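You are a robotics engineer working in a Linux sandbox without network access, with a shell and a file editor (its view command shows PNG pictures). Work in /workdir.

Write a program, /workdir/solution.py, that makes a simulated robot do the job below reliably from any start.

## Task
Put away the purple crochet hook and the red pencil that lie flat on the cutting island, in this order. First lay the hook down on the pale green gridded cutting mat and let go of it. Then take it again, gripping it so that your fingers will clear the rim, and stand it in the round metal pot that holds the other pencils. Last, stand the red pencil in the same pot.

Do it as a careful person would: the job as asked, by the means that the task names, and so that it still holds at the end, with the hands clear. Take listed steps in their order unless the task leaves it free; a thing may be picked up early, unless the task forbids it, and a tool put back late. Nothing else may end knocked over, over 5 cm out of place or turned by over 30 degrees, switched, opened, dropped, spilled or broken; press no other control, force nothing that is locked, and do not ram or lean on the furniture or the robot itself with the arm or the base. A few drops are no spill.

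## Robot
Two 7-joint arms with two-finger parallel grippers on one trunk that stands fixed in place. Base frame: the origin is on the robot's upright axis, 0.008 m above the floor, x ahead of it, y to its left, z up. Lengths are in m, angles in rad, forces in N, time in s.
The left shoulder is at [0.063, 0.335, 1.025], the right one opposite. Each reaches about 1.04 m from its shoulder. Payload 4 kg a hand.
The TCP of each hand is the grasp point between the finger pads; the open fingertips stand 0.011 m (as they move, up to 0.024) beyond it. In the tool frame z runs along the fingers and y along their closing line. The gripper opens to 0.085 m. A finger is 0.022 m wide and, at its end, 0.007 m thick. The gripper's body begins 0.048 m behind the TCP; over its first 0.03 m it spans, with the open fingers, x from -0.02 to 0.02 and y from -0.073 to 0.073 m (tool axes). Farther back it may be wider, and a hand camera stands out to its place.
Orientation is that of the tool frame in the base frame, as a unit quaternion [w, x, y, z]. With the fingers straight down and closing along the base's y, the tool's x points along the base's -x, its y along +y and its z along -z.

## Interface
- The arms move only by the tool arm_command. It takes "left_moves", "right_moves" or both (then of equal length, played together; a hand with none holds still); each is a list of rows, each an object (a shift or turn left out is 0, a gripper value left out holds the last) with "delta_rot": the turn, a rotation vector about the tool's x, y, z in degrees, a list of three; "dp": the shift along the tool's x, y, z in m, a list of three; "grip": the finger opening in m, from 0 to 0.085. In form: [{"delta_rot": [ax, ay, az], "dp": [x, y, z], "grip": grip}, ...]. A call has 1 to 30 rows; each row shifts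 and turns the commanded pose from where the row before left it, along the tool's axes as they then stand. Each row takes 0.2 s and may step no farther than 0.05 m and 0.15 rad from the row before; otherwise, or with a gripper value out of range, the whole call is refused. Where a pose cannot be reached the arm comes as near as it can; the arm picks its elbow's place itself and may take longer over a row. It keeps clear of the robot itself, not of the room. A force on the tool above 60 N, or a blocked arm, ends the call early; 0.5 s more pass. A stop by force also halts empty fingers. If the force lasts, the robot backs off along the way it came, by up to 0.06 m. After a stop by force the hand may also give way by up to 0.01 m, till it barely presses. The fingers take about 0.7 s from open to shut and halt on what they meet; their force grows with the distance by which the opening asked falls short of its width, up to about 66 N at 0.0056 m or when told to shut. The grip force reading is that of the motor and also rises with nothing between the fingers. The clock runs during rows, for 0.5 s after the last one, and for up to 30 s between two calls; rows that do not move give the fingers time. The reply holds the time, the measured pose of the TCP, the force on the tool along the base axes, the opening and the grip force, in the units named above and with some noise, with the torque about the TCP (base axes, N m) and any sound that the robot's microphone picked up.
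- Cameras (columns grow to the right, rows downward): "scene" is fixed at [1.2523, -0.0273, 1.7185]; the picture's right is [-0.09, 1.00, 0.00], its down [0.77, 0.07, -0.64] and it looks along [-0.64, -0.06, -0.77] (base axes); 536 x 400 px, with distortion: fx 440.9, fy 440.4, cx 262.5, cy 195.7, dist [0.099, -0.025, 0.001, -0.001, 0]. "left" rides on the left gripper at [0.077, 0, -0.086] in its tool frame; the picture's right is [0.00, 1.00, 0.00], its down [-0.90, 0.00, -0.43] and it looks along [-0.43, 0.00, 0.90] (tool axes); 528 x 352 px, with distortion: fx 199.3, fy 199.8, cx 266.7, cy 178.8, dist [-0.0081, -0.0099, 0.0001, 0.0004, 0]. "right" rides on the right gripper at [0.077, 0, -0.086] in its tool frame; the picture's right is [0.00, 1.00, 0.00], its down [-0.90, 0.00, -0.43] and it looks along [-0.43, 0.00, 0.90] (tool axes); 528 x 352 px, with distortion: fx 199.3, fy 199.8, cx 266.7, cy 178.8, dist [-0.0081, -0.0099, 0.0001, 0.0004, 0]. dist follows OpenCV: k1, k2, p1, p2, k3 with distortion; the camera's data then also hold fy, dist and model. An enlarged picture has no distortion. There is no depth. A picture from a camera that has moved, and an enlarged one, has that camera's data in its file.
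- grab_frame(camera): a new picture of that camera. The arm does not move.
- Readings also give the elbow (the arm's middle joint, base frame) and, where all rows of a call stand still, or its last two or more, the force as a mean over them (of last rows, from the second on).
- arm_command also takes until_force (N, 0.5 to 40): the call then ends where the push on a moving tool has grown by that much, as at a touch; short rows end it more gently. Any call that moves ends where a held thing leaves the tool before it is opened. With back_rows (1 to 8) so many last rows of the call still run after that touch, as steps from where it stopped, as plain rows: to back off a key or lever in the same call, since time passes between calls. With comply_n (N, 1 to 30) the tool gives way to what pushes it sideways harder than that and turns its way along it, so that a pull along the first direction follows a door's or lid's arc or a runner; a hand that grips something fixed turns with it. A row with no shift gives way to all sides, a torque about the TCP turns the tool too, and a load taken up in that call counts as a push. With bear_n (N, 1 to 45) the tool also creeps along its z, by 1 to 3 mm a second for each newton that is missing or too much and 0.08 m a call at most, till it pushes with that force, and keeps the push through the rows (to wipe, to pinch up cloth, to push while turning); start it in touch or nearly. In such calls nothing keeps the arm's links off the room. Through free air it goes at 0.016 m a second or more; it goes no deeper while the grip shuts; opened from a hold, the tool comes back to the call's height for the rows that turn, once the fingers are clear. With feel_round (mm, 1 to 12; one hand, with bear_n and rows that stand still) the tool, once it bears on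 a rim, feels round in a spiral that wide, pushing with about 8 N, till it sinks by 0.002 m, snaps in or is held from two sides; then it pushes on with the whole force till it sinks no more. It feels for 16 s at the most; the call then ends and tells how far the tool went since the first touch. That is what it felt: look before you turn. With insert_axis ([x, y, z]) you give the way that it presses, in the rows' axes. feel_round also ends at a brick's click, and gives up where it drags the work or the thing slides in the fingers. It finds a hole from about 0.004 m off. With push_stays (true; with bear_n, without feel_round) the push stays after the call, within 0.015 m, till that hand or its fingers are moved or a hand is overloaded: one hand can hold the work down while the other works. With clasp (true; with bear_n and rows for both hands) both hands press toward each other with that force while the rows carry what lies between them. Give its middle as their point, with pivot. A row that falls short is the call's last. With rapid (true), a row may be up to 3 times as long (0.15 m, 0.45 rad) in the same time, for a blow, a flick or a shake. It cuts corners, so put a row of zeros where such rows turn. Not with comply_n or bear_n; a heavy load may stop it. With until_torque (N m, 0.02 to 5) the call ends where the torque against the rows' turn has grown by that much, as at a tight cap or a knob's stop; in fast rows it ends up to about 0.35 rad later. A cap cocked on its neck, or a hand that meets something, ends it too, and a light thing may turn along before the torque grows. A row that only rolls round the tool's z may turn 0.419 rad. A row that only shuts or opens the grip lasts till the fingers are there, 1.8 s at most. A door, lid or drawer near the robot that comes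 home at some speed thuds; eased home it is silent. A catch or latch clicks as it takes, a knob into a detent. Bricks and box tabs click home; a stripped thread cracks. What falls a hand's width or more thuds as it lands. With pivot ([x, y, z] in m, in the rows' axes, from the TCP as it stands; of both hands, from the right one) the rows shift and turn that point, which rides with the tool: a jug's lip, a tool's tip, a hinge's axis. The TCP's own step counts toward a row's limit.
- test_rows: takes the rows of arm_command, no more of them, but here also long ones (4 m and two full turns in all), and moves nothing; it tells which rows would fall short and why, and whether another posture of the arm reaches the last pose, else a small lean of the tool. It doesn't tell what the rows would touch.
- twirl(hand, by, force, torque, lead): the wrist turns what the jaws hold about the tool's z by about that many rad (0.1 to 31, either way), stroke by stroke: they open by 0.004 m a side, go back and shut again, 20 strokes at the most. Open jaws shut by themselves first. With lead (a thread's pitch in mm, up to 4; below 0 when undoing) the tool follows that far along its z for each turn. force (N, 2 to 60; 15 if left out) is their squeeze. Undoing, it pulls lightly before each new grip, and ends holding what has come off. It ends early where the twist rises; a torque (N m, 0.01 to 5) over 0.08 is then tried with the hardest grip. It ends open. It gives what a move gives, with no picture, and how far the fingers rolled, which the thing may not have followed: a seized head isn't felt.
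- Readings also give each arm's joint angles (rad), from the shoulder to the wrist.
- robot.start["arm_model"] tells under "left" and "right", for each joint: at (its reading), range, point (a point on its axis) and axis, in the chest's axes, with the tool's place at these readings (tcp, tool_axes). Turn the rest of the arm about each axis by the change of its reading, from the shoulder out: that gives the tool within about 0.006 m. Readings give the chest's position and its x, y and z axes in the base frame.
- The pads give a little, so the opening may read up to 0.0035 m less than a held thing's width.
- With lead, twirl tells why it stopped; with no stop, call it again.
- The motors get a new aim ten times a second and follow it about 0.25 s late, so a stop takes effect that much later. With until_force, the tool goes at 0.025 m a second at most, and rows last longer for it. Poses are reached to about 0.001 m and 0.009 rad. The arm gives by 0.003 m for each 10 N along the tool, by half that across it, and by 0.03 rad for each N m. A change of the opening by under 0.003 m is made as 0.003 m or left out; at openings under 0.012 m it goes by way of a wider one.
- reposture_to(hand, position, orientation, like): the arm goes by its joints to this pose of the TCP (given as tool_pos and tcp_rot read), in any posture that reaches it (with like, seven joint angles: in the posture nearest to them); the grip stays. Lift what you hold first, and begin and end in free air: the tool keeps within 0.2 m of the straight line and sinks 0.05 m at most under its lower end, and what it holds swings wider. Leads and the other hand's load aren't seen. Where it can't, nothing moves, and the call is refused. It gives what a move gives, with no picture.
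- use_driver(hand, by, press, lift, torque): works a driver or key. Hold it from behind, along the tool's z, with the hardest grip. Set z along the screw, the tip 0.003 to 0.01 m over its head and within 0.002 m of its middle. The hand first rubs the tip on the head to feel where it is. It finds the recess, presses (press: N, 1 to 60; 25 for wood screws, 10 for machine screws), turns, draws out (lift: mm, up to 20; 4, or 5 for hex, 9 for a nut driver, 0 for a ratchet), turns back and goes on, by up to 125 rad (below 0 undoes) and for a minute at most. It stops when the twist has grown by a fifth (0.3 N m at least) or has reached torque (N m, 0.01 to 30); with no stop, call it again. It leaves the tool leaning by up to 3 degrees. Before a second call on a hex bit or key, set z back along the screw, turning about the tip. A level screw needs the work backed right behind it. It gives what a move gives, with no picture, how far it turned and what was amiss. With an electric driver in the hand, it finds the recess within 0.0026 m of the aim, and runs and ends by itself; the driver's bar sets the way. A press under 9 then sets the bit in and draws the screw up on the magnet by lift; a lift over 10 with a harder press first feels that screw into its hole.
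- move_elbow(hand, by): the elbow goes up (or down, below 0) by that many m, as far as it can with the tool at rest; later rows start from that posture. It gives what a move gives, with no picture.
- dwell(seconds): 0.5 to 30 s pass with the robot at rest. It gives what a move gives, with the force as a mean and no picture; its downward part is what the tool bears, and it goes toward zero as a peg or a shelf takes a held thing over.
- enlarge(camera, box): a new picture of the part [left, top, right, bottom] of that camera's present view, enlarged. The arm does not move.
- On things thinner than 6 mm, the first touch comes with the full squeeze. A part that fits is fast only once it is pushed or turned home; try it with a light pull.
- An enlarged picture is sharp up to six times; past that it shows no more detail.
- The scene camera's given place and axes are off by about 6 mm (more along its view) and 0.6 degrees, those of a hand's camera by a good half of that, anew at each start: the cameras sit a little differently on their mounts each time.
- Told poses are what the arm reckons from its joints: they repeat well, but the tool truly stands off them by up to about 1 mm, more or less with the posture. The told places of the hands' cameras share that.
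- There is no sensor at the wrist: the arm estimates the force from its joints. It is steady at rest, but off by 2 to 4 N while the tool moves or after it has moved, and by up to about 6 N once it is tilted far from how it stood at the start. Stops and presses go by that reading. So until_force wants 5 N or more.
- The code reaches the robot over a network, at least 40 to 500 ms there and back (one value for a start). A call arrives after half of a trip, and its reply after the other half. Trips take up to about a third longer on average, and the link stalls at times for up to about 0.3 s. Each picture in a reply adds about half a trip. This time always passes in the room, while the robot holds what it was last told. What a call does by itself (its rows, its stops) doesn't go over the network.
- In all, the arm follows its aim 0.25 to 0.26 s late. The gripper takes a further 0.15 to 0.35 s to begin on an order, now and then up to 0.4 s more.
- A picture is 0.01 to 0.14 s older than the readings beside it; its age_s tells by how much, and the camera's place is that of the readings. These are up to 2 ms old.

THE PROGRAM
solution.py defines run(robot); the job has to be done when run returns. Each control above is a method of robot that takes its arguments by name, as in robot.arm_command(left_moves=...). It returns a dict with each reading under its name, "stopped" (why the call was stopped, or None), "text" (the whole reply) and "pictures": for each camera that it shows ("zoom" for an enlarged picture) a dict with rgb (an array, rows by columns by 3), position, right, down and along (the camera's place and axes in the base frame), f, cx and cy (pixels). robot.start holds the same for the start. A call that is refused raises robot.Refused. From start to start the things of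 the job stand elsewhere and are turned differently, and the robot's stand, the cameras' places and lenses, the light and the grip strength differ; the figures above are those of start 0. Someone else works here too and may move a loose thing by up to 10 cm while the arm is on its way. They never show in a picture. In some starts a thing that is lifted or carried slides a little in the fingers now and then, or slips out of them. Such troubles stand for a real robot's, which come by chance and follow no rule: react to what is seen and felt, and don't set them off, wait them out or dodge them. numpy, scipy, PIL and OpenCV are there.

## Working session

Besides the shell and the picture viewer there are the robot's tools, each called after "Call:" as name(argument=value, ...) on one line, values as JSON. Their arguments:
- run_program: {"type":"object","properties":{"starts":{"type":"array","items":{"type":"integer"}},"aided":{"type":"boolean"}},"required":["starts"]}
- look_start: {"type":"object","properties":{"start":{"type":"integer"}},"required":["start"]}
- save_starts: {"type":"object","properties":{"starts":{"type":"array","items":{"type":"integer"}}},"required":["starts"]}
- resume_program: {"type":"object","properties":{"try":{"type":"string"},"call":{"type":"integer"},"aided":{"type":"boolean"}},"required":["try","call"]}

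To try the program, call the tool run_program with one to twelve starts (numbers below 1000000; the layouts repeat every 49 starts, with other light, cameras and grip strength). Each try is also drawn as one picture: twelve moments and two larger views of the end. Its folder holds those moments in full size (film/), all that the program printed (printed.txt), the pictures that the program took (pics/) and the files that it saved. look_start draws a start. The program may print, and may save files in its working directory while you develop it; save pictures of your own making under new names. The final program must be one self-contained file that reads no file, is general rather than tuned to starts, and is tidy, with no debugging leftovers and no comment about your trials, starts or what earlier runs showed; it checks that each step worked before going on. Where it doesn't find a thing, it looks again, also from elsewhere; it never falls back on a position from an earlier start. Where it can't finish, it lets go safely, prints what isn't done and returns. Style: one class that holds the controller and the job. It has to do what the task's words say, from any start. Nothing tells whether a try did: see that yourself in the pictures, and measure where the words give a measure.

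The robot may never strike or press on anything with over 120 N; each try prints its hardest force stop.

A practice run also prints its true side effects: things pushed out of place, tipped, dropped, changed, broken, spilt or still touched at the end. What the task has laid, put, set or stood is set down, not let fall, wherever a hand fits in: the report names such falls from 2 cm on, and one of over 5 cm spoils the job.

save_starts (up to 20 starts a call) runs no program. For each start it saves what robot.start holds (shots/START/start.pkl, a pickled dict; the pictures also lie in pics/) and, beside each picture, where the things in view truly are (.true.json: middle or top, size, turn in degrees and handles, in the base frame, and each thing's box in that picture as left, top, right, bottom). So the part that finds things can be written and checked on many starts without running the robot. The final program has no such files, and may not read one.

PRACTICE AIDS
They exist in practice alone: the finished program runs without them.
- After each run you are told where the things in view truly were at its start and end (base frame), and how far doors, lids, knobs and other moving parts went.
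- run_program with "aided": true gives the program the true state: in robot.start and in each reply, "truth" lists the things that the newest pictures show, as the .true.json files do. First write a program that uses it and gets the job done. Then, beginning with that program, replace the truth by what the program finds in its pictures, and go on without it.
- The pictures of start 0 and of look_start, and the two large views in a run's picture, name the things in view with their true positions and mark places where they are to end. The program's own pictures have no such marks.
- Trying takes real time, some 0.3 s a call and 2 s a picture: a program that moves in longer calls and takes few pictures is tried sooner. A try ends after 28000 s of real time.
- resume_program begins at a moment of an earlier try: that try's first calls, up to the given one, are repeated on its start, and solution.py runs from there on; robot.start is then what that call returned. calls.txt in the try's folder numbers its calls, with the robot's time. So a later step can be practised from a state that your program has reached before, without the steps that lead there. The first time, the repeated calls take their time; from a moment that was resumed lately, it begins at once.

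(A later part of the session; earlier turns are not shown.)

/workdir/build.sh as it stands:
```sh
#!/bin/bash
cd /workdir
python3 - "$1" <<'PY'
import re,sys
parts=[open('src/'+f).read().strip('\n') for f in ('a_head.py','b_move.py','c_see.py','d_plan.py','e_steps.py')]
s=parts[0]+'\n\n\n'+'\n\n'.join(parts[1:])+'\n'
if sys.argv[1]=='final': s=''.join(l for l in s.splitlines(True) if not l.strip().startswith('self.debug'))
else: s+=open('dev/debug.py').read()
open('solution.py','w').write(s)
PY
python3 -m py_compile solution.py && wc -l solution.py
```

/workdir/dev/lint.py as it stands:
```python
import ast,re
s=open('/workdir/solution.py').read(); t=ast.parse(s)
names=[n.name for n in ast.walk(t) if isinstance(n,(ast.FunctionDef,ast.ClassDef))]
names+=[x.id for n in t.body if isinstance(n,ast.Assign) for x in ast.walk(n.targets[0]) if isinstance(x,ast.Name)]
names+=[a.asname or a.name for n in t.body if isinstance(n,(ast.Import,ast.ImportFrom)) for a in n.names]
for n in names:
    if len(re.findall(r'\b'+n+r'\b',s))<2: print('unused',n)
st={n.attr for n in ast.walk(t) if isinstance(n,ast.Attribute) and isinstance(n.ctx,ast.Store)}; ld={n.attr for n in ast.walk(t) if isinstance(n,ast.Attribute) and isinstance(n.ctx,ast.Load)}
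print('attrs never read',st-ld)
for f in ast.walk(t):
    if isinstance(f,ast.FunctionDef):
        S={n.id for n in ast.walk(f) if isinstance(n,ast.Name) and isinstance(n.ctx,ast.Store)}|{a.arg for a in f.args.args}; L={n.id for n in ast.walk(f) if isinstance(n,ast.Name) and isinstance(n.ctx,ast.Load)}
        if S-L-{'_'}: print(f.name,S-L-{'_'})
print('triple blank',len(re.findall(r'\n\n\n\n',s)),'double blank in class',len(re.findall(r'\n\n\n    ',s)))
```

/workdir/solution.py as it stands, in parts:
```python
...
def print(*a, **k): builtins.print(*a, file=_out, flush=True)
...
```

Call:
run_program(starts=[79,87,88,89,90,91,92,93,94,95,96,97], aided=true)

```text
start 79: the program ran to its end; ended at 338 s after 173 calls; force stops 0; side effects: none; picture: runs/061_start79/film.png
truly, at the start (base frame, m): crochet hook middle [0.625, -0.031, 0.939], turned 168.0 degrees; cutting mat top [0.866, 0.087, 0.936], turned -83.0 degrees; pencil middle [0.503, -0.082, 0.938], turned -81.0 degrees; pencil middle [0.431, -0.069, 1.024], turned -84.0 degrees; pencil middle [0.398, -0.028, 1.021], turned -83.0 degrees; pencil middle [0.452, -0.065, 1.02], turned -84.0 degrees; pencil middle [0.415, -0.001, 1.018], turned -84.0 degrees; pencil middle [0.451, 0.004, 1.029], turned -83.0 degrees; pencil middle [0.474, -0.019, 1.025], turned -83.0 degrees; pencil pot middle [0.436, -0.032, 0.994], turned -83.0 degrees; pattern portfolio middle [0.487, 0.286, 0.978], turned -81.0 degrees; pattern portfolio middle [0.487, 0.277, 0.97], turned -69.0 degrees; pattern portfolio middle [0.485, 0.278, 0.959], turned -80.0 degrees; thread catcher middle [0.331, -0.166, 0.805], turned -83.0 degrees; pattern portfolio middle [0.491, 0.269, 0.94], turned -77.0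 degrees; pattern portfolio middle [0.496, 0.285, 0.949], turned -69.0 degrees
truly, at the end (base frame, m): crochet hook middle [0.431, -0.031, 1.0], turned -101.0 degrees; cutting mat top [0.866, 0.087, 0.936], turned -83.0 degrees; pencil pot top [0.437, -0.031, 0.938], turned -84.0 degrees; pencil middle [0.405, -0.044, 1.016], turned 159.0 degrees; pattern portfolio middle [0.487, 0.286, 0.978], turned -81.0 degrees; pattern portfolio middle [0.487, 0.277, 0.97], turned -69.0 degrees; pattern portfolio middle [0.485, 0.278, 0.959], turned -80.0 degrees; pattern portfolio middle [0.496, 0.285, 0.949], turned -69.0 degrees; pattern portfolio middle [0.491, 0.269, 0.94], turned -77.0 degrees; pencil middle [0.431, -0.068, 1.024], turned -83.0 degrees; thread catcher middle [0.331, -0.166, 0.805], turned -83.0 degrees
truly, parts that move: near island drawer slides from 0 (shut) to 312 (open) mm: 0 at the start, 0 to 0 on the way, 0 at the end

start 87: the program ran to its end; ended at 296 s after 154 calls; force stops 0; side effects: none; picture: runs/061_start87/film.png
truly, at the start (base frame, m): crochet hook middle [0.695, -0.042, 0.935], turned -122.0 degrees; cutting mat top [0.78, -0.277, 0.932], turned 180.0 degrees; pencil middle [0.654, 0.103, 0.934], turned -179.0 degrees; pencil middle [0.674, 0.173, 1.02], turned 180.0 degrees; pin box middle [0.55, 0.043, 0.942], turned 180.0 degrees; pencil middle [0.675, 0.151, 1.016], turned 179.0 degrees; thread tangle middle [0.545, -0.137, 0.937], turned -118.0 degrees; thread catcher middle [0.588, 0.283, 0.801], turned 180.0 degrees; pencil middle [0.718, 0.201, 1.017], turned 180.0 degrees; pencil middle [0.718, 0.124, 1.021], turned 180.0 degrees; pencil pot middle [0.71, 0.163, 0.99], turned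 180.0 degrees; pencil middle [0.743, 0.18, 1.014], turned 180.0 degrees; pencil middle [0.744, 0.144, 1.025], turned -180.0 degrees; marking chalk middle [0.64, -0.219, 0.937], turned -160.0 degrees; thread tangle middle [0.549, -0.397, 0.937], turned -116.0 degrees; thimble middle [0.625, -0.337, 0.944], turned 180.0 degrees
truly, at the end (base frame, m): crochet hook middle [0.691, 0.139, 1.005], turned -44.0 degrees; cutting mat top [0.78, -0.277, 0.932], turned 180.0 degrees; pencil pot top [0.71, 0.163, 0.934], turned 180.0 degrees; pencil middle [0.695, 0.192, 1.012], turned 61.0 degrees; thread tangle middle [0.549, -0.397, 0.937], turned -116.0 degrees; thimble middle [0.625, -0.337, 0.944], turned 180.0 degrees
truly, parts that move: near island drawer slides from 0 (shut) to 312 (open) mm: 0 at the start, 0 to 0 on the way, 0 at the end

start 88: the program ran to its end; ended at 301 s after 156 calls; force stops 0; side effects: none; picture: runs/061_start88/film.png
truly, at the start (base frame, m): crochet hook middle [0.717, 0.043, 0.945], turned 169.0 degrees; cutting mat top [0.768, -0.203, 0.943], turned -178.0 degrees; pencil pot top [0.684, 0.234, 0.944], turned -178.0 degrees; pencil middle [0.629, 0.172, 0.944], turned -176.0 degrees; thread tangle middle [0.529, -0.071, 0.947], turned -116.0 degrees; marking chalk middle [0.627, -0.15, 0.947], turned -158.0 degrees; thimble middle [0.615, -0.268, 0.954], turned -178.0 degrees; thread tangle middle [0.542, -0.331, 0.947], turned -114.0 degrees; pin box middle [0.528, 0.109, 0.952], turned -178.0 degrees; pencil middle [0.65, 0.221, 1.027], turned -179.0 degrees; pencil middle [0.648, 0.243, 1.03], turned -178.0 degrees; cutting mat middle [0.768, -0.203, 0.941], turned -178.0 degrees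; thread catcher middle [0.559, 0.35, 0.811], turned -178.0 degrees; pencil middle [0.694, 0.196, 1.032], turned -178.0 degrees; near island drawer middle [0.642, -0.096, 0.784], slid to 0.0 (shut 0.0, open 0.312); pencil middle [0.691, 0.272, 1.028], turned -178.0 degrees
truly, at the end (base frame, m): crochet hook middle [0.666, 0.21, 1.015], turned -39.0 degrees; cutting mat top [0.769, -0.204, 0.943], turned -178.0 degrees; pencil pot top [0.684, 0.234, 0.944], turned -178.0 degrees; pencil middle [0.672, 0.267, 1.023], turned 36.0 degrees; thread tangle middle [0.542, -0.331, 0.947], turned -114.0 degrees; pencil middle [0.648, 0.243, 1.03], turned -178.0 degrees; thread catcher middle [0.559, 0.35, 0.811], turned -178.0 degrees
truly, parts that move: near island drawer slides from 0 (shut) to 312 (open) mm: 0 at the start, 0 to 0 on the way, 0 at the end

start 89: the program ran to its end; ended at 308 s after 156 calls; force stops 0; side effects: none; picture: runs/061_start89/film.png
truly, at the start (base frame, m): crochet hook middle [0.669, -0.088, 0.937], turned -64.0 degrees; cutting mat top [0.752, -0.315, 0.934], turned 176.0 degrees; pencil pot top [0.711, 0.129, 0.935], turned 176.0 degrees; pencil middle [0.651, 0.072, 0.935], turned 177.0 degrees; thread tangle middle [0.527, -0.16, 0.939], turned -121.0 degrees; pin box middle [0.543, 0.019, 0.944], turned -4.0 degrees; thread tangle middle [0.515, -0.42, 0.939], turned -119.0 degrees; marking chalk middle [0.617, -0.248, 0.938], turned -164.0 degrees; thimble middle [0.593, -0.365, 0.945], turned 176.0 degrees; pencil middle [0.676, 0.119, 1.018], turned 175.0 degrees; pencil middle [0.676, 0.141, 1.021], turned 176.0 degrees; thread catcher middle [0.597, 0.256, 0.802], turned 176.0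 degrees; pencil middle [0.717, 0.09, 1.023], turned 176.0 degrees; pencil middle [0.722, 0.166, 1.019], turned 176.0 degrees; pencil pot middle [0.711, 0.129, 0.991], turned 176.0 degrees; pencil middle [0.744, 0.108, 1.027], turned 176.0 degrees
truly, at the end (base frame, m): crochet hook middle [0.689, 0.104, 1.007], turned -43.0 degrees; cutting mat top [0.752, -0.315, 0.934], turned 176.0 degrees; pencil pot top [0.711, 0.129, 0.935], turned 176.0 degrees; pencil middle [0.7, 0.16, 1.013], turned 29.0 degrees; thread tangle middle [0.515, -0.42, 0.939], turned -119.0 degrees; thimble middle [0.593, -0.365, 0.945], turned 176.0 degrees
truly, parts that move: near island drawer slides from 0 (shut) to 312 (open) mm: 0 at the start, 0 to 0 on the way, 0 at the end

start 90: the program ran to its end; ended at 387 s after 203 calls; force stops 0; side effects: none; picture: runs/061_start90/film.png
truly, at the start (base frame, m): crochet hook middle [0.724, -0.046, 0.941], turned -14.0 degrees; cutting mat top [0.768, -0.304, 0.938], turned 179.0 degrees; pencil middle [0.652, 0.079, 0.94], turned 180.0 degrees; thread tangle middle [0.537, -0.158, 0.943], turned -119.0 degrees; pin box middle [0.546, 0.022, 0.948], turned 179.0 degrees; pencil middle [0.674, 0.149, 1.026], turned 178.0 degrees; pencil middle [0.674, 0.127, 1.022], turned 178.0 degrees; thread catcher middle [0.591, 0.261, 0.807], turned 179.0 degrees; marking chalk middle [0.63, -0.242, 0.943], turned -161.0 degrees; pencil middle [0.717, 0.099, 1.027], turned 179.0 degrees; thread tangle middle [0.535, -0.418, 0.943], turned -117.0 degrees; pencil middle [0.719, 0.175, 1.023], turned 179.0 degrees; pencil pot middle [0.709, 0.138, 0.996], turned 179.0 degrees; thimble middle [0.611, -0.36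, 0.949], turned 179.0 degrees; pencil middle [0.743, 0.118, 1.031], turned 179.0 degrees; pencil middle [0.743, 0.155, 1.019], turned 178.0 degrees
truly, at the end (base frame, m): crochet hook middle [0.693, 0.165, 1.012], turned 132.0 degrees; cutting mat top [0.769, -0.307, 0.938], turned 179.0 degrees; pencil pot top [0.709, 0.138, 0.94], turned 179.0 degrees; pencil middle [0.723, 0.161, 1.015], turned 15.0 degrees; thread tangle middle [0.535, -0.418, 0.943], turned -117.0 degrees; thimble middle [0.613, -0.364, 0.949], turned 179.0 degrees
truly, parts that move: near island drawer slides from 0 (shut) to 312 (open) mm: 0 at the start, 0 to 0 on the way, 0 at the end

start 91: the program ran to its end; ended at 312 s after 158 calls; force stops 0; side effects: none; picture: runs/061_start91/film.png
truly, at the start (base frame, m): crochet hook middle [0.649, -0.043, 0.936], turned -33.0 degrees; cutting mat top [0.902, 0.023, 0.933], turned -95.0 degrees; pencil middle [0.512, -0.068, 0.934], turned -95.0 degrees; pencil middle [0.521, -0.031, 1.022], turned 174.0 degrees; pencil middle [0.481, 0.0, 1.017], turned 173.0 degrees; pin box middle [0.563, -0.178, 0.943], turned -95.0 degrees; pencil middle [0.549, -0.015, 1.026], turned 174.0 degrees; pencil middle [0.483, 0.022, 1.021], turned 173.0 degrees; thread catcher middle [0.328, -0.119, 0.801], turned -95.0 degrees; pencil pot middle [0.517, 0.008, 0.99], turned 174.0 degrees; pencil middle [0.552, 0.022, 1.014], turned 173.0 degrees; pencil middle [0.53, 0.044, 1.018], turned 173.0 degrees; pattern portfolio middle [0.57, 0.294, 0.974], turned -92.0 degrees; pattern portfolio middle [0.569, 0.285, 0.966], turned -80.0 degrees; pattern portfolio middle [0.567, 0.287, 0.955], turned -91.0 degrees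; thread tangle middle [0.742, -0.198, 0.938], turned -33.0 degrees
truly, at the end (base frame, m): crochet hook middle [0.498, -0.017, 1.006], turned -39.0 degrees; cutting mat top [0.902, 0.023, 0.933], turned -95.0 degrees; pencil pot top [0.517, 0.008, 0.934], turned 173.0 degrees; pencil middle [0.5, 0.035, 1.013], turned 49.0 degrees; pattern portfolio middle [0.57, 0.294, 0.974], turned -92.0 degrees; pattern portfolio middle [0.569, 0.285, 0.966], turned -80.0 degrees; pattern portfolio middle [0.567, 0.287, 0.955], turned -91.0 degrees; pattern portfolio middle [0.579, 0.291, 0.945], turned -80.0 degrees; pattern portfolio middle [0.571, 0.276, 0.936], turned -88.0 degrees
truly, parts that move: near island drawer slides from 0 (shut) to 312 (open) mm: 0 at the start, 0 to 0 on the way, 0 at the end

start 92: the program ran to its end; ended at 412 s after 178 calls; force stops 0; side effects: none; picture: runs/061_start92/film.png
truly, at the start (base frame, m): crochet hook middle [0.677, 0.027, 0.933], turned -66.0 degrees; cutting mat top [0.774, -0.188, 0.93], turned -175.0 degrees; pencil pot top [0.667, 0.244, 0.932], turned -175.0 degrees; pencil middle [0.616, 0.179, 0.932], turned -174.0 degrees; thread tangle middle [0.528, -0.069, 0.935], turned -113.0 degrees; pin box middle [0.517, 0.111, 0.94], turned -175.0 degrees; pencil middle [0.633, 0.229, 1.014], turned -176.0 degrees; pencil middle [0.63, 0.251, 1.018], turned -175.0 degrees; thread tangle middle [0.555, -0.328, 0.935], turned -111.0 degrees; marking chalk middle [0.63, -0.143, 0.935], turned -155.0 degrees; thimble middle [0.625, -0.261, 0.941], turned -175.0 degrees; pencil middle [0.679, 0.206, 1.019], turned -175.0 degrees; thread catcher middle [0.535, 0.353, 0.799], turned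 -175.0 degrees; pencil middle [0.672, 0.282, 1.015], turned -175.0 degrees; pencil pot middle [0.667, 0.244, 0.988], turned -175.0 degrees; pencil middle [0.703, 0.228, 1.023], turned -175.0 degrees
truly, at the end (base frame, m): crochet hook middle [0.651, 0.216, 1.004], turned -31.0 degrees; cutting mat top [0.774, -0.189, 0.93], turned -175.0 degrees; pencil pot top [0.667, 0.244, 0.932], turned -175.0 degrees; pencil middle [0.653, 0.274, 1.01], turned 59.0 degrees; thread tangle middle [0.555, -0.328, 0.935], turned -111.0 degrees; pencil middle [0.631, 0.251, 1.018], turned -175.0 degrees; thread catcher middle [0.535, 0.353, 0.799], turned -175.0 degrees; pencil middle [0.632, 0.231, 1.015], turned -171.0 degrees
truly, parts that move: near island drawer slides from 0 (shut) to 312 (open) mm: 0 at the start, 0 to 0 on the way, 0 at the end

start 93: the program ran to its end; ended at 355 s after 185 calls; force stops 0; side effects: none; picture: runs/061_start93/film.png
truly, at the start (base frame, m): crochet hook middle [0.652, -0.107, 0.938], turned 89.0 degrees; cutting mat top [0.902, 0.084, 0.935], turned -84.0 degrees; pencil middle [0.538, -0.081, 0.936], turned -84.0 degrees; pencil middle [0.414, 0.025, 1.024], turned 3.0 degrees; pencil middle [0.389, 0.004, 1.028], turned 3.0 degrees; pattern portfolio middle [0.524, 0.285, 0.976], turned -81.0 degrees; pattern portfolio middle [0.525, 0.276, 0.968], turned -69.0 degrees; pencil middle [0.459, 0.0, 1.019], turned 2.0 degrees; pattern portfolio middle [0.522, 0.277, 0.957], turned -80.0 degrees; pencil middle [0.461, -0.022, 1.023], turned 2.0 degrees; pattern portfolio middle [0.528, 0.267, 0.938], turned -77.0 degrees; pattern portfolio middle [0.533, 0.284, 0.947], turned -69.0 degrees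; pencil middle [0.418, -0.051, 1.02], turned 3.0 degrees; pencil pot middle [0.425, -0.013, 0.992], turned 3.0 degrees; pencil middle [0.392, -0.033, 1.016], turned 3.0 degrees; thread catcher middle [0.366, -0.167, 0.803], turned -84.0 degrees
truly, at the end (base frame, m): crochet hook middle [0.439, 0.011, 1.007], turned 148.0 degrees; cutting mat top [0.902, 0.084, 0.935], turned -84.0 degrees; pencil pot top [0.425, -0.013, 0.936], turned 3.0 degrees; pencil middle [0.445, -0.037, 1.014], turned 177.0 degrees; pattern portfolio middle [0.524, 0.285, 0.976], turned -81.0 degrees; pattern portfolio middle [0.525, 0.276, 0.968], turned -69.0 degrees; pattern portfolio middle [0.522, 0.277, 0.957], turned -80.0 degrees; pattern portfolio middle [0.533, 0.284, 0.947], turned -69.0 degrees; pattern portfolio middle [0.528, 0.267, 0.938], turned -77.0 degrees

start 94: the program ran to its end; ended at 305 s after 158 calls; force stops 0; side effects: none; picture: runs/061_start94/film.png
truly, at the start (base frame, m): crochet hook middle [0.664, 0.014, 0.943], turned 57.0 degrees; cutting mat top [0.926, 0.039, 0.94], turned -96.0 degrees; pencil middle [0.534, -0.046, 0.941], turned -95.0 degrees; pencil middle [0.467, -0.018, 1.028], turned -96.0 degrees; pencil middle [0.489, -0.019, 1.024], turned -97.0 degrees; pencil middle [0.444, 0.029, 1.025], turned -96.0 degrees; pencil middle [0.52, 0.021, 1.029], turned -96.0 degrees; pencil pot middle [0.481, 0.016, 0.998], turned -96.0 degrees; pin box middle [0.583, -0.155, 0.968], turned 84.0 degrees; pencil middle [0.503, 0.049, 1.033], turned -96.0 degrees; pencil middle [0.467, 0.051, 1.021], turned -96.0 degrees; thread catcher middle [0.349, -0.092, 0.809], turned -96.0 degrees; thread tangle middle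 [0.761, -0.18, 0.945], turned -34.0 degrees; pattern portfolio middle [0.6, 0.316, 0.982], turned -94.0 degrees; pattern portfolio middle [0.598, 0.307, 0.974], turned -82.0 degrees; pattern portfolio middle [0.596, 0.309, 0.963], turned -92.0 degrees
truly, at the end (base frame, m): crochet hook middle [0.452, 0.003, 1.013], turned -60.0 degrees; cutting mat top [0.926, 0.039, 0.94], turned -96.0 degrees; pencil pot top [0.481, 0.016, 0.942], turned -96.0 degrees; pencil middle [0.508, -0.001, 1.02], turned 151.0 degrees; pattern portfolio middle [0.6, 0.316, 0.982], turned -94.0 degrees; pattern portfolio middle [0.598, 0.307, 0.974], turned -82.0 degrees; pattern portfolio middle [0.596, 0.309, 0.963], turned -92.0 degrees; pattern portfolio middle [0.608, 0.313, 0.953], turned -81.0 degrees; pattern portfolio middle [0.6, 0.298, 0.944], turned -89.0 degrees
truly, parts that move: near island drawer slides from 0 (shut) to 312 (open) mm: 0 at the start, 0 to 0 on the way, 0 at the end

start 95: the program ran to its end; ended at 318 s after 166 calls; force stops 0; side effects: none; picture: runs/061_start95/film.png
truly, at the start (base frame, m): crochet hook middle [0.732, 0.053, 0.935], turned 4.0 degrees; cutting mat top [0.781, -0.211, 0.932], turned -174.0 degrees; pencil middle [0.619, 0.155, 0.933], turned -174.0 degrees; pin box middle [0.52, 0.085, 0.942], turned -174.0 degrees; pencil middle [0.647, 0.275, 1.021], turned 89.0 degrees; pencil middle [0.667, 0.248, 1.025], turned 90.0 degrees; thread catcher middle [0.535, 0.327, 0.8], turned -174.0 degrees; thread tangle middle [0.533, -0.095, 0.937], turned -112.0 degrees; pencil middle [0.674, 0.318, 1.016], turned 89.0 degrees; pencil middle [0.703, 0.25, 1.013], turned 89.0 degrees; pencil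 pot middle [0.686, 0.283, 0.989], turned 89.0 degrees; pencil middle [0.696, 0.318, 1.02], turned 89.0 degrees; pencil middle [0.723, 0.274, 1.017], turned 89.0 degrees; marking chalk middle [0.637, -0.167, 0.936], turned -154.0 degrees; thread tangle middle [0.564, -0.353, 0.937], turned -110.0 degrees; thimble middle [0.633, -0.286, 0.943], turned -174.0 degrees
truly, at the end (base frame, m): crochet hook middle [0.66, 0.301, 1.005], turned -132.0 degrees; cutting mat top [0.781, -0.211, 0.932], turned -174.0 degrees; pencil pot top [0.686, 0.283, 0.933], turned 89.0 degrees; pencil middle [0.713, 0.303, 1.012], turned 130.0 degrees; thread tangle middle [0.564, -0.353, 0.937], turned -110.0 degrees; pencil middle [0.647, 0.275, 1.021], turned 89.0 degrees; pencil middle [0.674, 0.318, 1.016], turned 89.0 degrees; thread catcher middle [0.535, 0.327, 0.8], turned -174.0 degrees
truly, parts that move: near island drawer slides from 0 (shut) to 312 (open) mm: 0 at the start, 0 to 0 on the way, 0 at the end

start 96: the program ran to its end; ended at 353 s after 184 calls; force stops 0; side effects: none; picture: runs/061_start96/film.png
truly, at the start (base frame, m): crochet hook middle [0.604, -0.006, 0.942], turned 63.0 degrees; cutting mat top [0.901, 0.073, 0.939], turned -85.0 degrees; pencil middle [0.533, -0.084, 0.94], turned -84.0 degrees; pencil middle [0.461, -0.069, 1.026], turned -86.0 degrees; pencil middle [0.43, -0.028, 1.024], turned -85.0 degrees; pencil middle [0.483, -0.066, 1.023], turned -86.0 degrees; pencil middle [0.448, -0.001, 1.02], turned -85.0 degrees; pencil middle [0.484, 0.003, 1.032], turned -85.0 degrees; pencil middle [0.506, -0.021, 1.028], turned -85.0 degrees; pencil pot middle [0.468, -0.033, 0.996], turned -85.0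 degrees; thread catcher middle [0.359, -0.164, 0.807], turned -85.0 degrees; pattern portfolio middle [0.529, 0.284, 0.98], turned -83.0 degrees; pattern portfolio middle [0.529, 0.275, 0.972], turned -71.0 degrees; pattern portfolio middle [0.526, 0.276, 0.961], turned -81.0 degrees; pattern portfolio middle [0.532, 0.266, 0.942], turned -78.0 degrees; pattern portfolio middle [0.537, 0.282, 0.951], turned -70.0 degrees
truly, at the end (base frame, m): crochet hook middle [0.443, -0.051, 1.012], turned -49.0 degrees; cutting mat top [0.901, 0.073, 0.939], turned -85.0 degrees; pencil pot top [0.468, -0.033, 0.94], turned -85.0 degrees; pencil middle [0.499, -0.043, 1.018], turned -167.0 degrees; pattern portfolio middle [0.529, 0.284, 0.98], turned -83.0 degrees; pattern portfolio middle [0.529, 0.275, 0.972], turned -71.0 degrees; pattern portfolio middle [0.526, 0.276, 0.961], turned -81.0 degrees; pattern portfolio middle [0.537, 0.282, 0.951], turned -70.0 degrees; pattern portfolio middle [0.532, 0.266, 0.942], turned -78.0 degrees; pencil middle [0.461, -0.069, 1.026], turned -86.0 degrees; thread catcher middle [0.359, -0.164, 0.807], turned -85.0 degrees
truly, parts that move: near island drawer slides from 0 (shut) to 312 (open) mm: 0 at the start, 0 to 0 on the way, 0 at the end

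start 97: the program ran to its end; ended at 292 s after 157 calls; force stops 0; side effects: none; picture: runs/061_start97/film.png
truly, at the start (base frame, m): crochet hook middle [0.743, -0.178, 0.939], turned -82.0 degrees; cutting mat top [0.886, 0.06, 0.936], turned -83.0 degrees; pencil middle [0.536, -0.162, 0.937], turned -82.0 degrees; pattern portfolio middle [0.521, 0.205, 0.977], turned -81.0 degrees; pattern portfolio middle [0.522, 0.196, 0.969], turned -69.0 degrees; pattern portfolio middle [0.519, 0.197, 0.958], turned -80.0 degrees; pencil middle [0.464, -0.15, 1.024], turned -84.0 degrees; pattern portfolio middle [0.525, 0.187, 0.939], turned -77.0 degrees; pattern portfolio middle [0.53, 0.204, 0.948], turned -69.0 degrees; pencil middle [0.485, -0.146, 1.02], turned -84.0 degrees; pencil middle [0.485, -0.077, 1.029], turned -83.0 degrees; pencil middle [0.431, -0.109, 1.021], turned -84.0 degrees; pencil middle [0.449, -0.082, 1.017], turned -84.0 degrees; pencil middle [0.507, -0.1, 1.025], turned -84.0 degrees; pencil pot middle [0.47, -0.113, 0.993], turned -84.0 degrees; thread catcher middle [0.365, -0.247, 0.804], turned -84.0 degrees
truly, at the end (base frame, m): crochet hook middle [0.446, -0.13, 1.009], turned -57.0 degrees; cutting mat top [0.886, 0.06, 0.936], turned -83.0 degrees; pencil pot top [0.47, -0.113, 0.937], turned -84.0 degrees; pencil middle [0.503, -0.12, 1.016], turned -149.0 degrees; pencil middle [0.464, -0.149, 1.024], turned -84.0 degrees; pencil middle [0.486, -0.146, 1.02], turned -84.0 degrees; pattern portfolio middle [0.521, 0.205, 0.977], turned -81.0 degrees; pencil middle [0.431, -0.109, 1.021], turned -84.0 degrees; thread catcher middle [0.365, -0.247, 0.804], turned -84.0 degrees; pattern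 portfolio middle [0.522, 0.196, 0.969], turned -69.0 degrees; pattern portfolio middle [0.519, 0.197, 0.958], turned -80.0 degrees; pattern portfolio middle [0.53, 0.204, 0.948], turned -69.0 degrees; pencil middle [0.448, -0.082, 1.017], turned -84.0 degrees; pencil middle [0.507, -0.1, 1.025], turned -83.0 degrees; pencil pot middle [0.47, -0.113, 0.993], turned -84.0 degrees; pattern portfolio middle [0.525, 0.187, 0.939], turned -77.0 degrees
truly, parts that move: near island drawer slides from 0 (shut) to 312 (open) mm: 0 at the start, 0 to 0 on the way, 0 at the end
```

```bash
cd /workdir && ALL=1 python3 dev/rel.py runs/061_* | cut -c1-170 | head -24; grep -e '!!' runs/061_*/dbg.txt | cut -c10-130; python3 dev/potmove.py runs/061_* | grep stand; grep -v -e feel_top -e find_pot runs/061_start79/dbg.txt | cut -c1-150 | grep -B12 -m1 "FINAL hook"; grep -v -e feel_top -e find_pot runs/061_start90/dbg.txt | cut -c1-150 | tail -42
```

```text
061_start79   hook   fall  11 side   0 drop  8 rel   -2 stop 0 n1 F 0.5 op 16| open  -3   5 | out -25  -2 | span 85
061_start79   pencil fall   3 side   2 drop  0 rel  -37 stop 0 n1 F 1.8 op 16| open  -0  -5 | out   0   0 | span 99
061_start87   hook   fall   9 side  -3 drop  0 rel   17 stop 0 n1 F 2.9 op 16| open  -1  -2 | out   0   0 | span 98
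061_start87   pencil fall   3 side  -0 drop  0 rel    2 stop 0 n1 F 4.3 op 16| open  -2  -1 | out   0   0 | span 98
061_start88   hook   fall  10 side  -3 drop  4 rel   14 stop 0 n1 F 0.7 op 16| open  -1  -3 | out   0   0 | span 98
061_start88   pencil fall   6 side   3 drop  1 rel  -32 stop 0 n1 F-1.1 op 17| open   2   2 | out   0   0 | span 98
061_start89   hook   fall   6 side  -1 drop  3 rel    8 stop 0 n1 F 0.4 op 16| open  -0  -0 | out   0   0 | span 99
061_start89   pencil fall   7 side  -0 drop  0 rel    1 stop 0 n1 F 4.1 op 12| open   0  -0 | out   0   0 | span 98
061_start90   hook   fall  11 side   1 drop  5 rel   -6 stop 0 n1 F 0.0 op 16| open  -1   2 | out   0   0 | span 99
061_start91   hook   fall  14 side  -1 drop  1 rel    4 stop 0 n1 F 1.7 op 16| open  -0   1 | out   0   0 | span 99
061_start91   pencil fall   5 side  -0 drop  0 rel    5 stop 0 n1 F 2.2 op 16| open  -1   1 | out   0   0 | span 99
061_start92   hook   fall   9 side  -0 drop  3 rel    2 stop 0 n1 F 0.0 op 16| open  -1   0 | out   0   0 | span 98
061_start92   pencil fall   6 side   3 drop  1 rel  -25 stop 0 n1 F 2.4 op 16| open   1  -2 | out   0   0 | span 98
061_start93   hook   fall  18 side   3 drop  5 rel   -9 stop 0 n1 F-1.6 op 16| open  -0   4 | out   0   0 | span 97
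061_start93   pencil fall   5 side  -1 drop  0 rel   12 stop 0 n1 F-0.9 op 16| open  -1   4 | out   0   0 | span 98
061_start94   hook   fall  11 side  -2 drop  1 rel    7 stop 0 n1 F 2.2 op 16| open   0   0 | out   0   0 | span 98
061_start94   pencil fall   7 side  -3 drop  0 rel   22 stop 0 n1 F 6.1 op 16| open  -1  -1 | out   0   0 | span 99
061_start95   hook   fall  12 side  -5 drop  6 rel   20 stop 0 n1 F-0.9 op 16| open  -1  -3 | out   0   0 | span 99
061_start95   pencil fall   7 side  -0 drop  0 rel  178 stop 0 n1 F 4.2 op  9| open  -1  -0 | out   0   0 | span 99
061_start96   hook   fall  12 side  -2 drop  3 rel    9 stop 0 n1 F-0.4 op 16| open  -0  -2 | out   0   0 | span 99
061_start96   pencil fall   6 side  -4 drop  0 rel   31 stop 0 n1 F 1.4 op 15| open   0   1 | out   0   0 | span 98
061_start97   hook   fall  10 side  -4 drop  3 rel   18 stop 0 n1 F 2.1 op 16| open  -0  -3 | out   0   0 | span 98
061_start97   pencil fall   5 side  -4 drop  4 rel   42 stop 0 n1 F 0.7 op 13| open   0   2 | out   0   5 | span 98
fall
start79/dbg.txt:[42 83] !! /pick/confirm: the hook is not where it was expected None
start89/dbg.txt:[129 260] !! /stand: the pencil has turned in the fingers (np.float64(10.313240312354795), np.float64(0.4
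start90/dbg.txt:[71 140] !! /stand/travel: stopped in row 10 (left hand): the held thing left the tool; the commanded pos
start90/dbg.txt:[179 351] !! /stand: the pencil has turned in the fingers (np.float64(18.33464944418633), np.float64(0.5)
start90/dbg.txt:[186 365] !! /stand: stopped in row 28 (left hand): the held thing left the tool; the commanded pose is n
start92/dbg.txt:[44 106] !! /pick: stopped in row 4 (right hand): the held thing left the tool; the commanded pose is now
start93/dbg.txt:[116 226] !! /pick/confirm: the pencil is not where it was expected None
start94/dbg.txt:[107 208] !! /lay/confirm: the pencil is not where it was expected None
start95/dbg.txt:[93 186] !! /pick/confirm: the pencil is not where it was expected (array([0.6314, 0.0046, 0.9332, 1.6537
start96/dbg.txt:[127 256] !! /stand/travel: stopped in row 7 (right hand): the held thing left the tool; the commanded po
start96/dbg.txt:[157 304] !! /stand: the pencil has turned in the fingers (np.float64(7.333859777674512), np.float64(0.5)
start97/dbg.txt:[68 133] !! /stand: the hook has turned in the fingers (np.float64(2.9793805346802515), np.float64(0.4984
start97/dbg.txt:[104 202] !! /lay/travel: stopped in row 22 (right hand): the held thing left the tool; the commanded pos
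start97/dbg.txt:[132 248] !! /stand: the pencil has turned in the fingers (np.float64(-0.2291831180523613), np.float64(0.
runs/061_start79 156 /stand/touch pot [1. 1. 0.] -1 0 | 156 /stand/touch pen [2. 1. 0.]
runs/061_start90 185 /stand pen [2. 1. 0.]
runs/061_start92 99 /stand pen [-1.  2.  1.]
[71 139] touch True [ 0.723  0.113  0.962  1.608 -0.002  0.174] F[0.3, -0.1, 3.1] over 0.7
[75 142] confirm hook [0.7272 0.0991 0.9417 1.6027 0.    ] [0.99 0.71] err al 1.1 ac 1.1 z -0.3 an 0.8
[75 142] choose_grasp hook left reach 0.135 turn 180 pitch 60 roll 0 skew 0 [ 0.3 32.2]
[80 158] confirm hook [0.7289 0.0926 0.9417 1.6033 0.    ] [0.99 0.56] err al -5.4 ac -0.4 z -0.3 an 0.9
[83 164] touch True [ 0.724  0.243  0.96  -1.535  1.046 -0.002] F[-0.2, -3.1, 1.9] over 1.2
[86 167] plan_entry hook cost 32.2
[91 174] measure_hold hook True [-0.46  0.5 ] true swing -0.1
[91 174] check_hold hook w0.0060 centre err al 4.8 ac 0.1 y 1.3
[95 187] touch False [ 0.393 -0.071  1.085 -2.267 -0.753 -0.025] F[0.4, -0.4, 0.5] dz 3.9
[111 212] find_standing hook 0.99
[111 212] find_pencils 6
[111 212] find_shafts 5
   FINAL hook [-6. -1.  6.] span 0.124 90
[98 191] touch True [ 0.664 -0.39   0.966  1.887  0.528  0.175] F[1.9, 0.4, 1.0] over 1.0
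[102 195] confirm hook [ 0.6835 -0.4331  0.9439  1.8869  0.    ] [0.98 0.52] err al -3.2 ac -1.4 z -1.1 an -157.9
[102 195] choose_grasp hook left reach 0.135 turn 180 pitch 60 roll 0 skew 0 [ 3.3 20.1]
[109 215] confirm hook [ 0.6866 -0.4395  0.9439  1.8824  0.    ] [0.99 0.46] err al 2.8 ac 2.4 z -1.1 an -158.1
[111 219] touch True [ 0.641 -0.296  0.961 -1.262  1.054  0.   ] F[1.1, 0.0, 3.0] over 0.2
[114 223] plan_entry hook cost 21.8
[121 238] measure_hold hook True [-0.92  0.5 ] true swing -0.6
[121 238] check_hold hook w0.0048 centre err al 2.3 ac 0.7 y 1.0
[125 251] touch False [ 0.679  0.187  1.087  2.269 -0.733 -0.028] F[2.4, -0.4, 0.0] dz 3.7
[140 274] find_standing hook 1.00
[140 274] find_pencils 6
[140 274] find_shafts 7
   FINAL hook [-16.  27.  16.] span 0.144 90
[140 274] choose_grasp pencil right reach 0.040 turn 180 pitch -25 roll 0 skew 0 [ 0.4 24.3]
[145 290] confirm pencil [ 0.6527 -0.0042  0.9399  1.5708  0.    ] [0.93 0.01] err al -3.2 ac -0.7 z -0.1 an -0.0
[146 292] MOVED fabric bolt [0.645, -0.342, 0.59] -91.0 -> [0.669, -0.002, 0.646] -91.0 0 /pick
[147 295] touch True [ 0.653  0.036  0.962 -1.572 -0.439  0.003] F[-0.3, -1.0, 0.3] over -1.5
[151 301] plan_entry pencil cost inf
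[154 305] check_hold pencil w0.0081 centre err al 2.8 ac -0.7 y -0.3
[156 310] MOVED fabric bolt [0.669, -0.002, 0.646] -91.0 -> [0.645, -0.342, 0.59] -91.0 0 /lay/touch
[156 310] touch True [ 0.686 -0.29   0.967 -1.333 -0.441 -0.002] F[0.7, -0.3, 0.3] over 1.3
[160 313] confirm pencil [ 0.6977 -0.3275  0.9424  1.819   0.    ] [ 0.98 -0.01] err al -2.1 ac -0.6 z -0.6 an 0.2
[160 313] choose_grasp pencil left reach 0.141 turn 180 pitch 60 roll 0 skew 0 [ 1.5 10.7]
[166 332] confirm pencil [ 0.6981 -0.3315  0.9424  1.809   0.    ] [0.99 0.28] err al -6.1 ac -0.8 z -0.6 an -0.4
[168 337] touch True [ 0.661 -0.18   0.961 -1.331  1.052 -0.   ] F[0.6, -1.7, 1.7] over 0.0
[172 341] plan_entry pencil cost 11.2
[179 351] measure_hold pencil True [18.33  0.5 ] true swing 20.4
[179 351] check_hold pencil w0.0087 centre err al 8.8 ac -19.5 y -0.2
[179 351] !! /stand: the pencil has turned in the fingers (np.float64(18.33464944418633), np.float64(0.5))
the pencil has turned in the fingers
[179 351] plan_entry pencil cost 14.0
[184 354] measure_hold pencil True [17.88  0.49] true swing 20.3
[184 354] check_hold pencil w0.0087 centre err al 4.9 ac -2.0 y 0.8
[186 365] !! /stand: stopped in row 28 (left hand): the held thing left the tool; the commanded pose is now the measured one (np.float64(17.8762832080
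stopped in row 28 (left hand): the held thing left the tool; the commanded pose is now the measured one
[200 381] find_standing hook 1.00
[200 381] find_standing pencil 0.80
[200 381] find_pencils 7
[200 381] find_shafts 6
   FINAL hook [-16.  27.  16.] span 0.144 90
   FINAL pencil [14. 23. 19.] span 0.152 23
END 386.7 203 standing {'hook', 'pencil'} cpu 66.247656298
```

```bash
cd /workdir && ./build.sh final && grep -n -i debug solution.py; awk 'length>120{print FILENAME": "FNR}' solution.py; python3 dev/lint.py; cp solution.py final_v4.py; rm -rf src_v13; cp -r src src_v13; python3 -c "
import random; random.seed(5); L=list(range(49)); random.shuffle(L); print([l+49*random.randrange(20,20000) for l in L]); print(L)"
```

```text
1378 solution.py
attrs never read {'weight'}
triple blank 0 double blank in class 0
[616284, 480708, 35583, 580932, 667163, 267468, 234948, 424582, 105593, 533844, 484827, 969363, 942122, 6401, 957928, 543543, 106984, 498644, 571550, 492420, 772881, 507985, 297651, 773624, 759739, 283764, 92471, 412299, 37713, 575247, 650083, 30022, 882545, 673480, 588971, 605278, 929847, 15540, 728052, 76002, 291467, 316520, 192081, 396100, 743126, 553940, 823859, 570621, 843476]
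[11, 18, 9, 37, 28, 26, 42, 46, 47, 38, 21, 45, 48, 31, 27, 35, 17, 20, 14, 19, 4, 2, 25, 12, 43, 5, 8, 13, 32, 36, 0, 34, 6, 24, 40, 30, 23, 7, 10, 3, 15, 29, 1, 33, 41, 44, 22, 16, 39]
```

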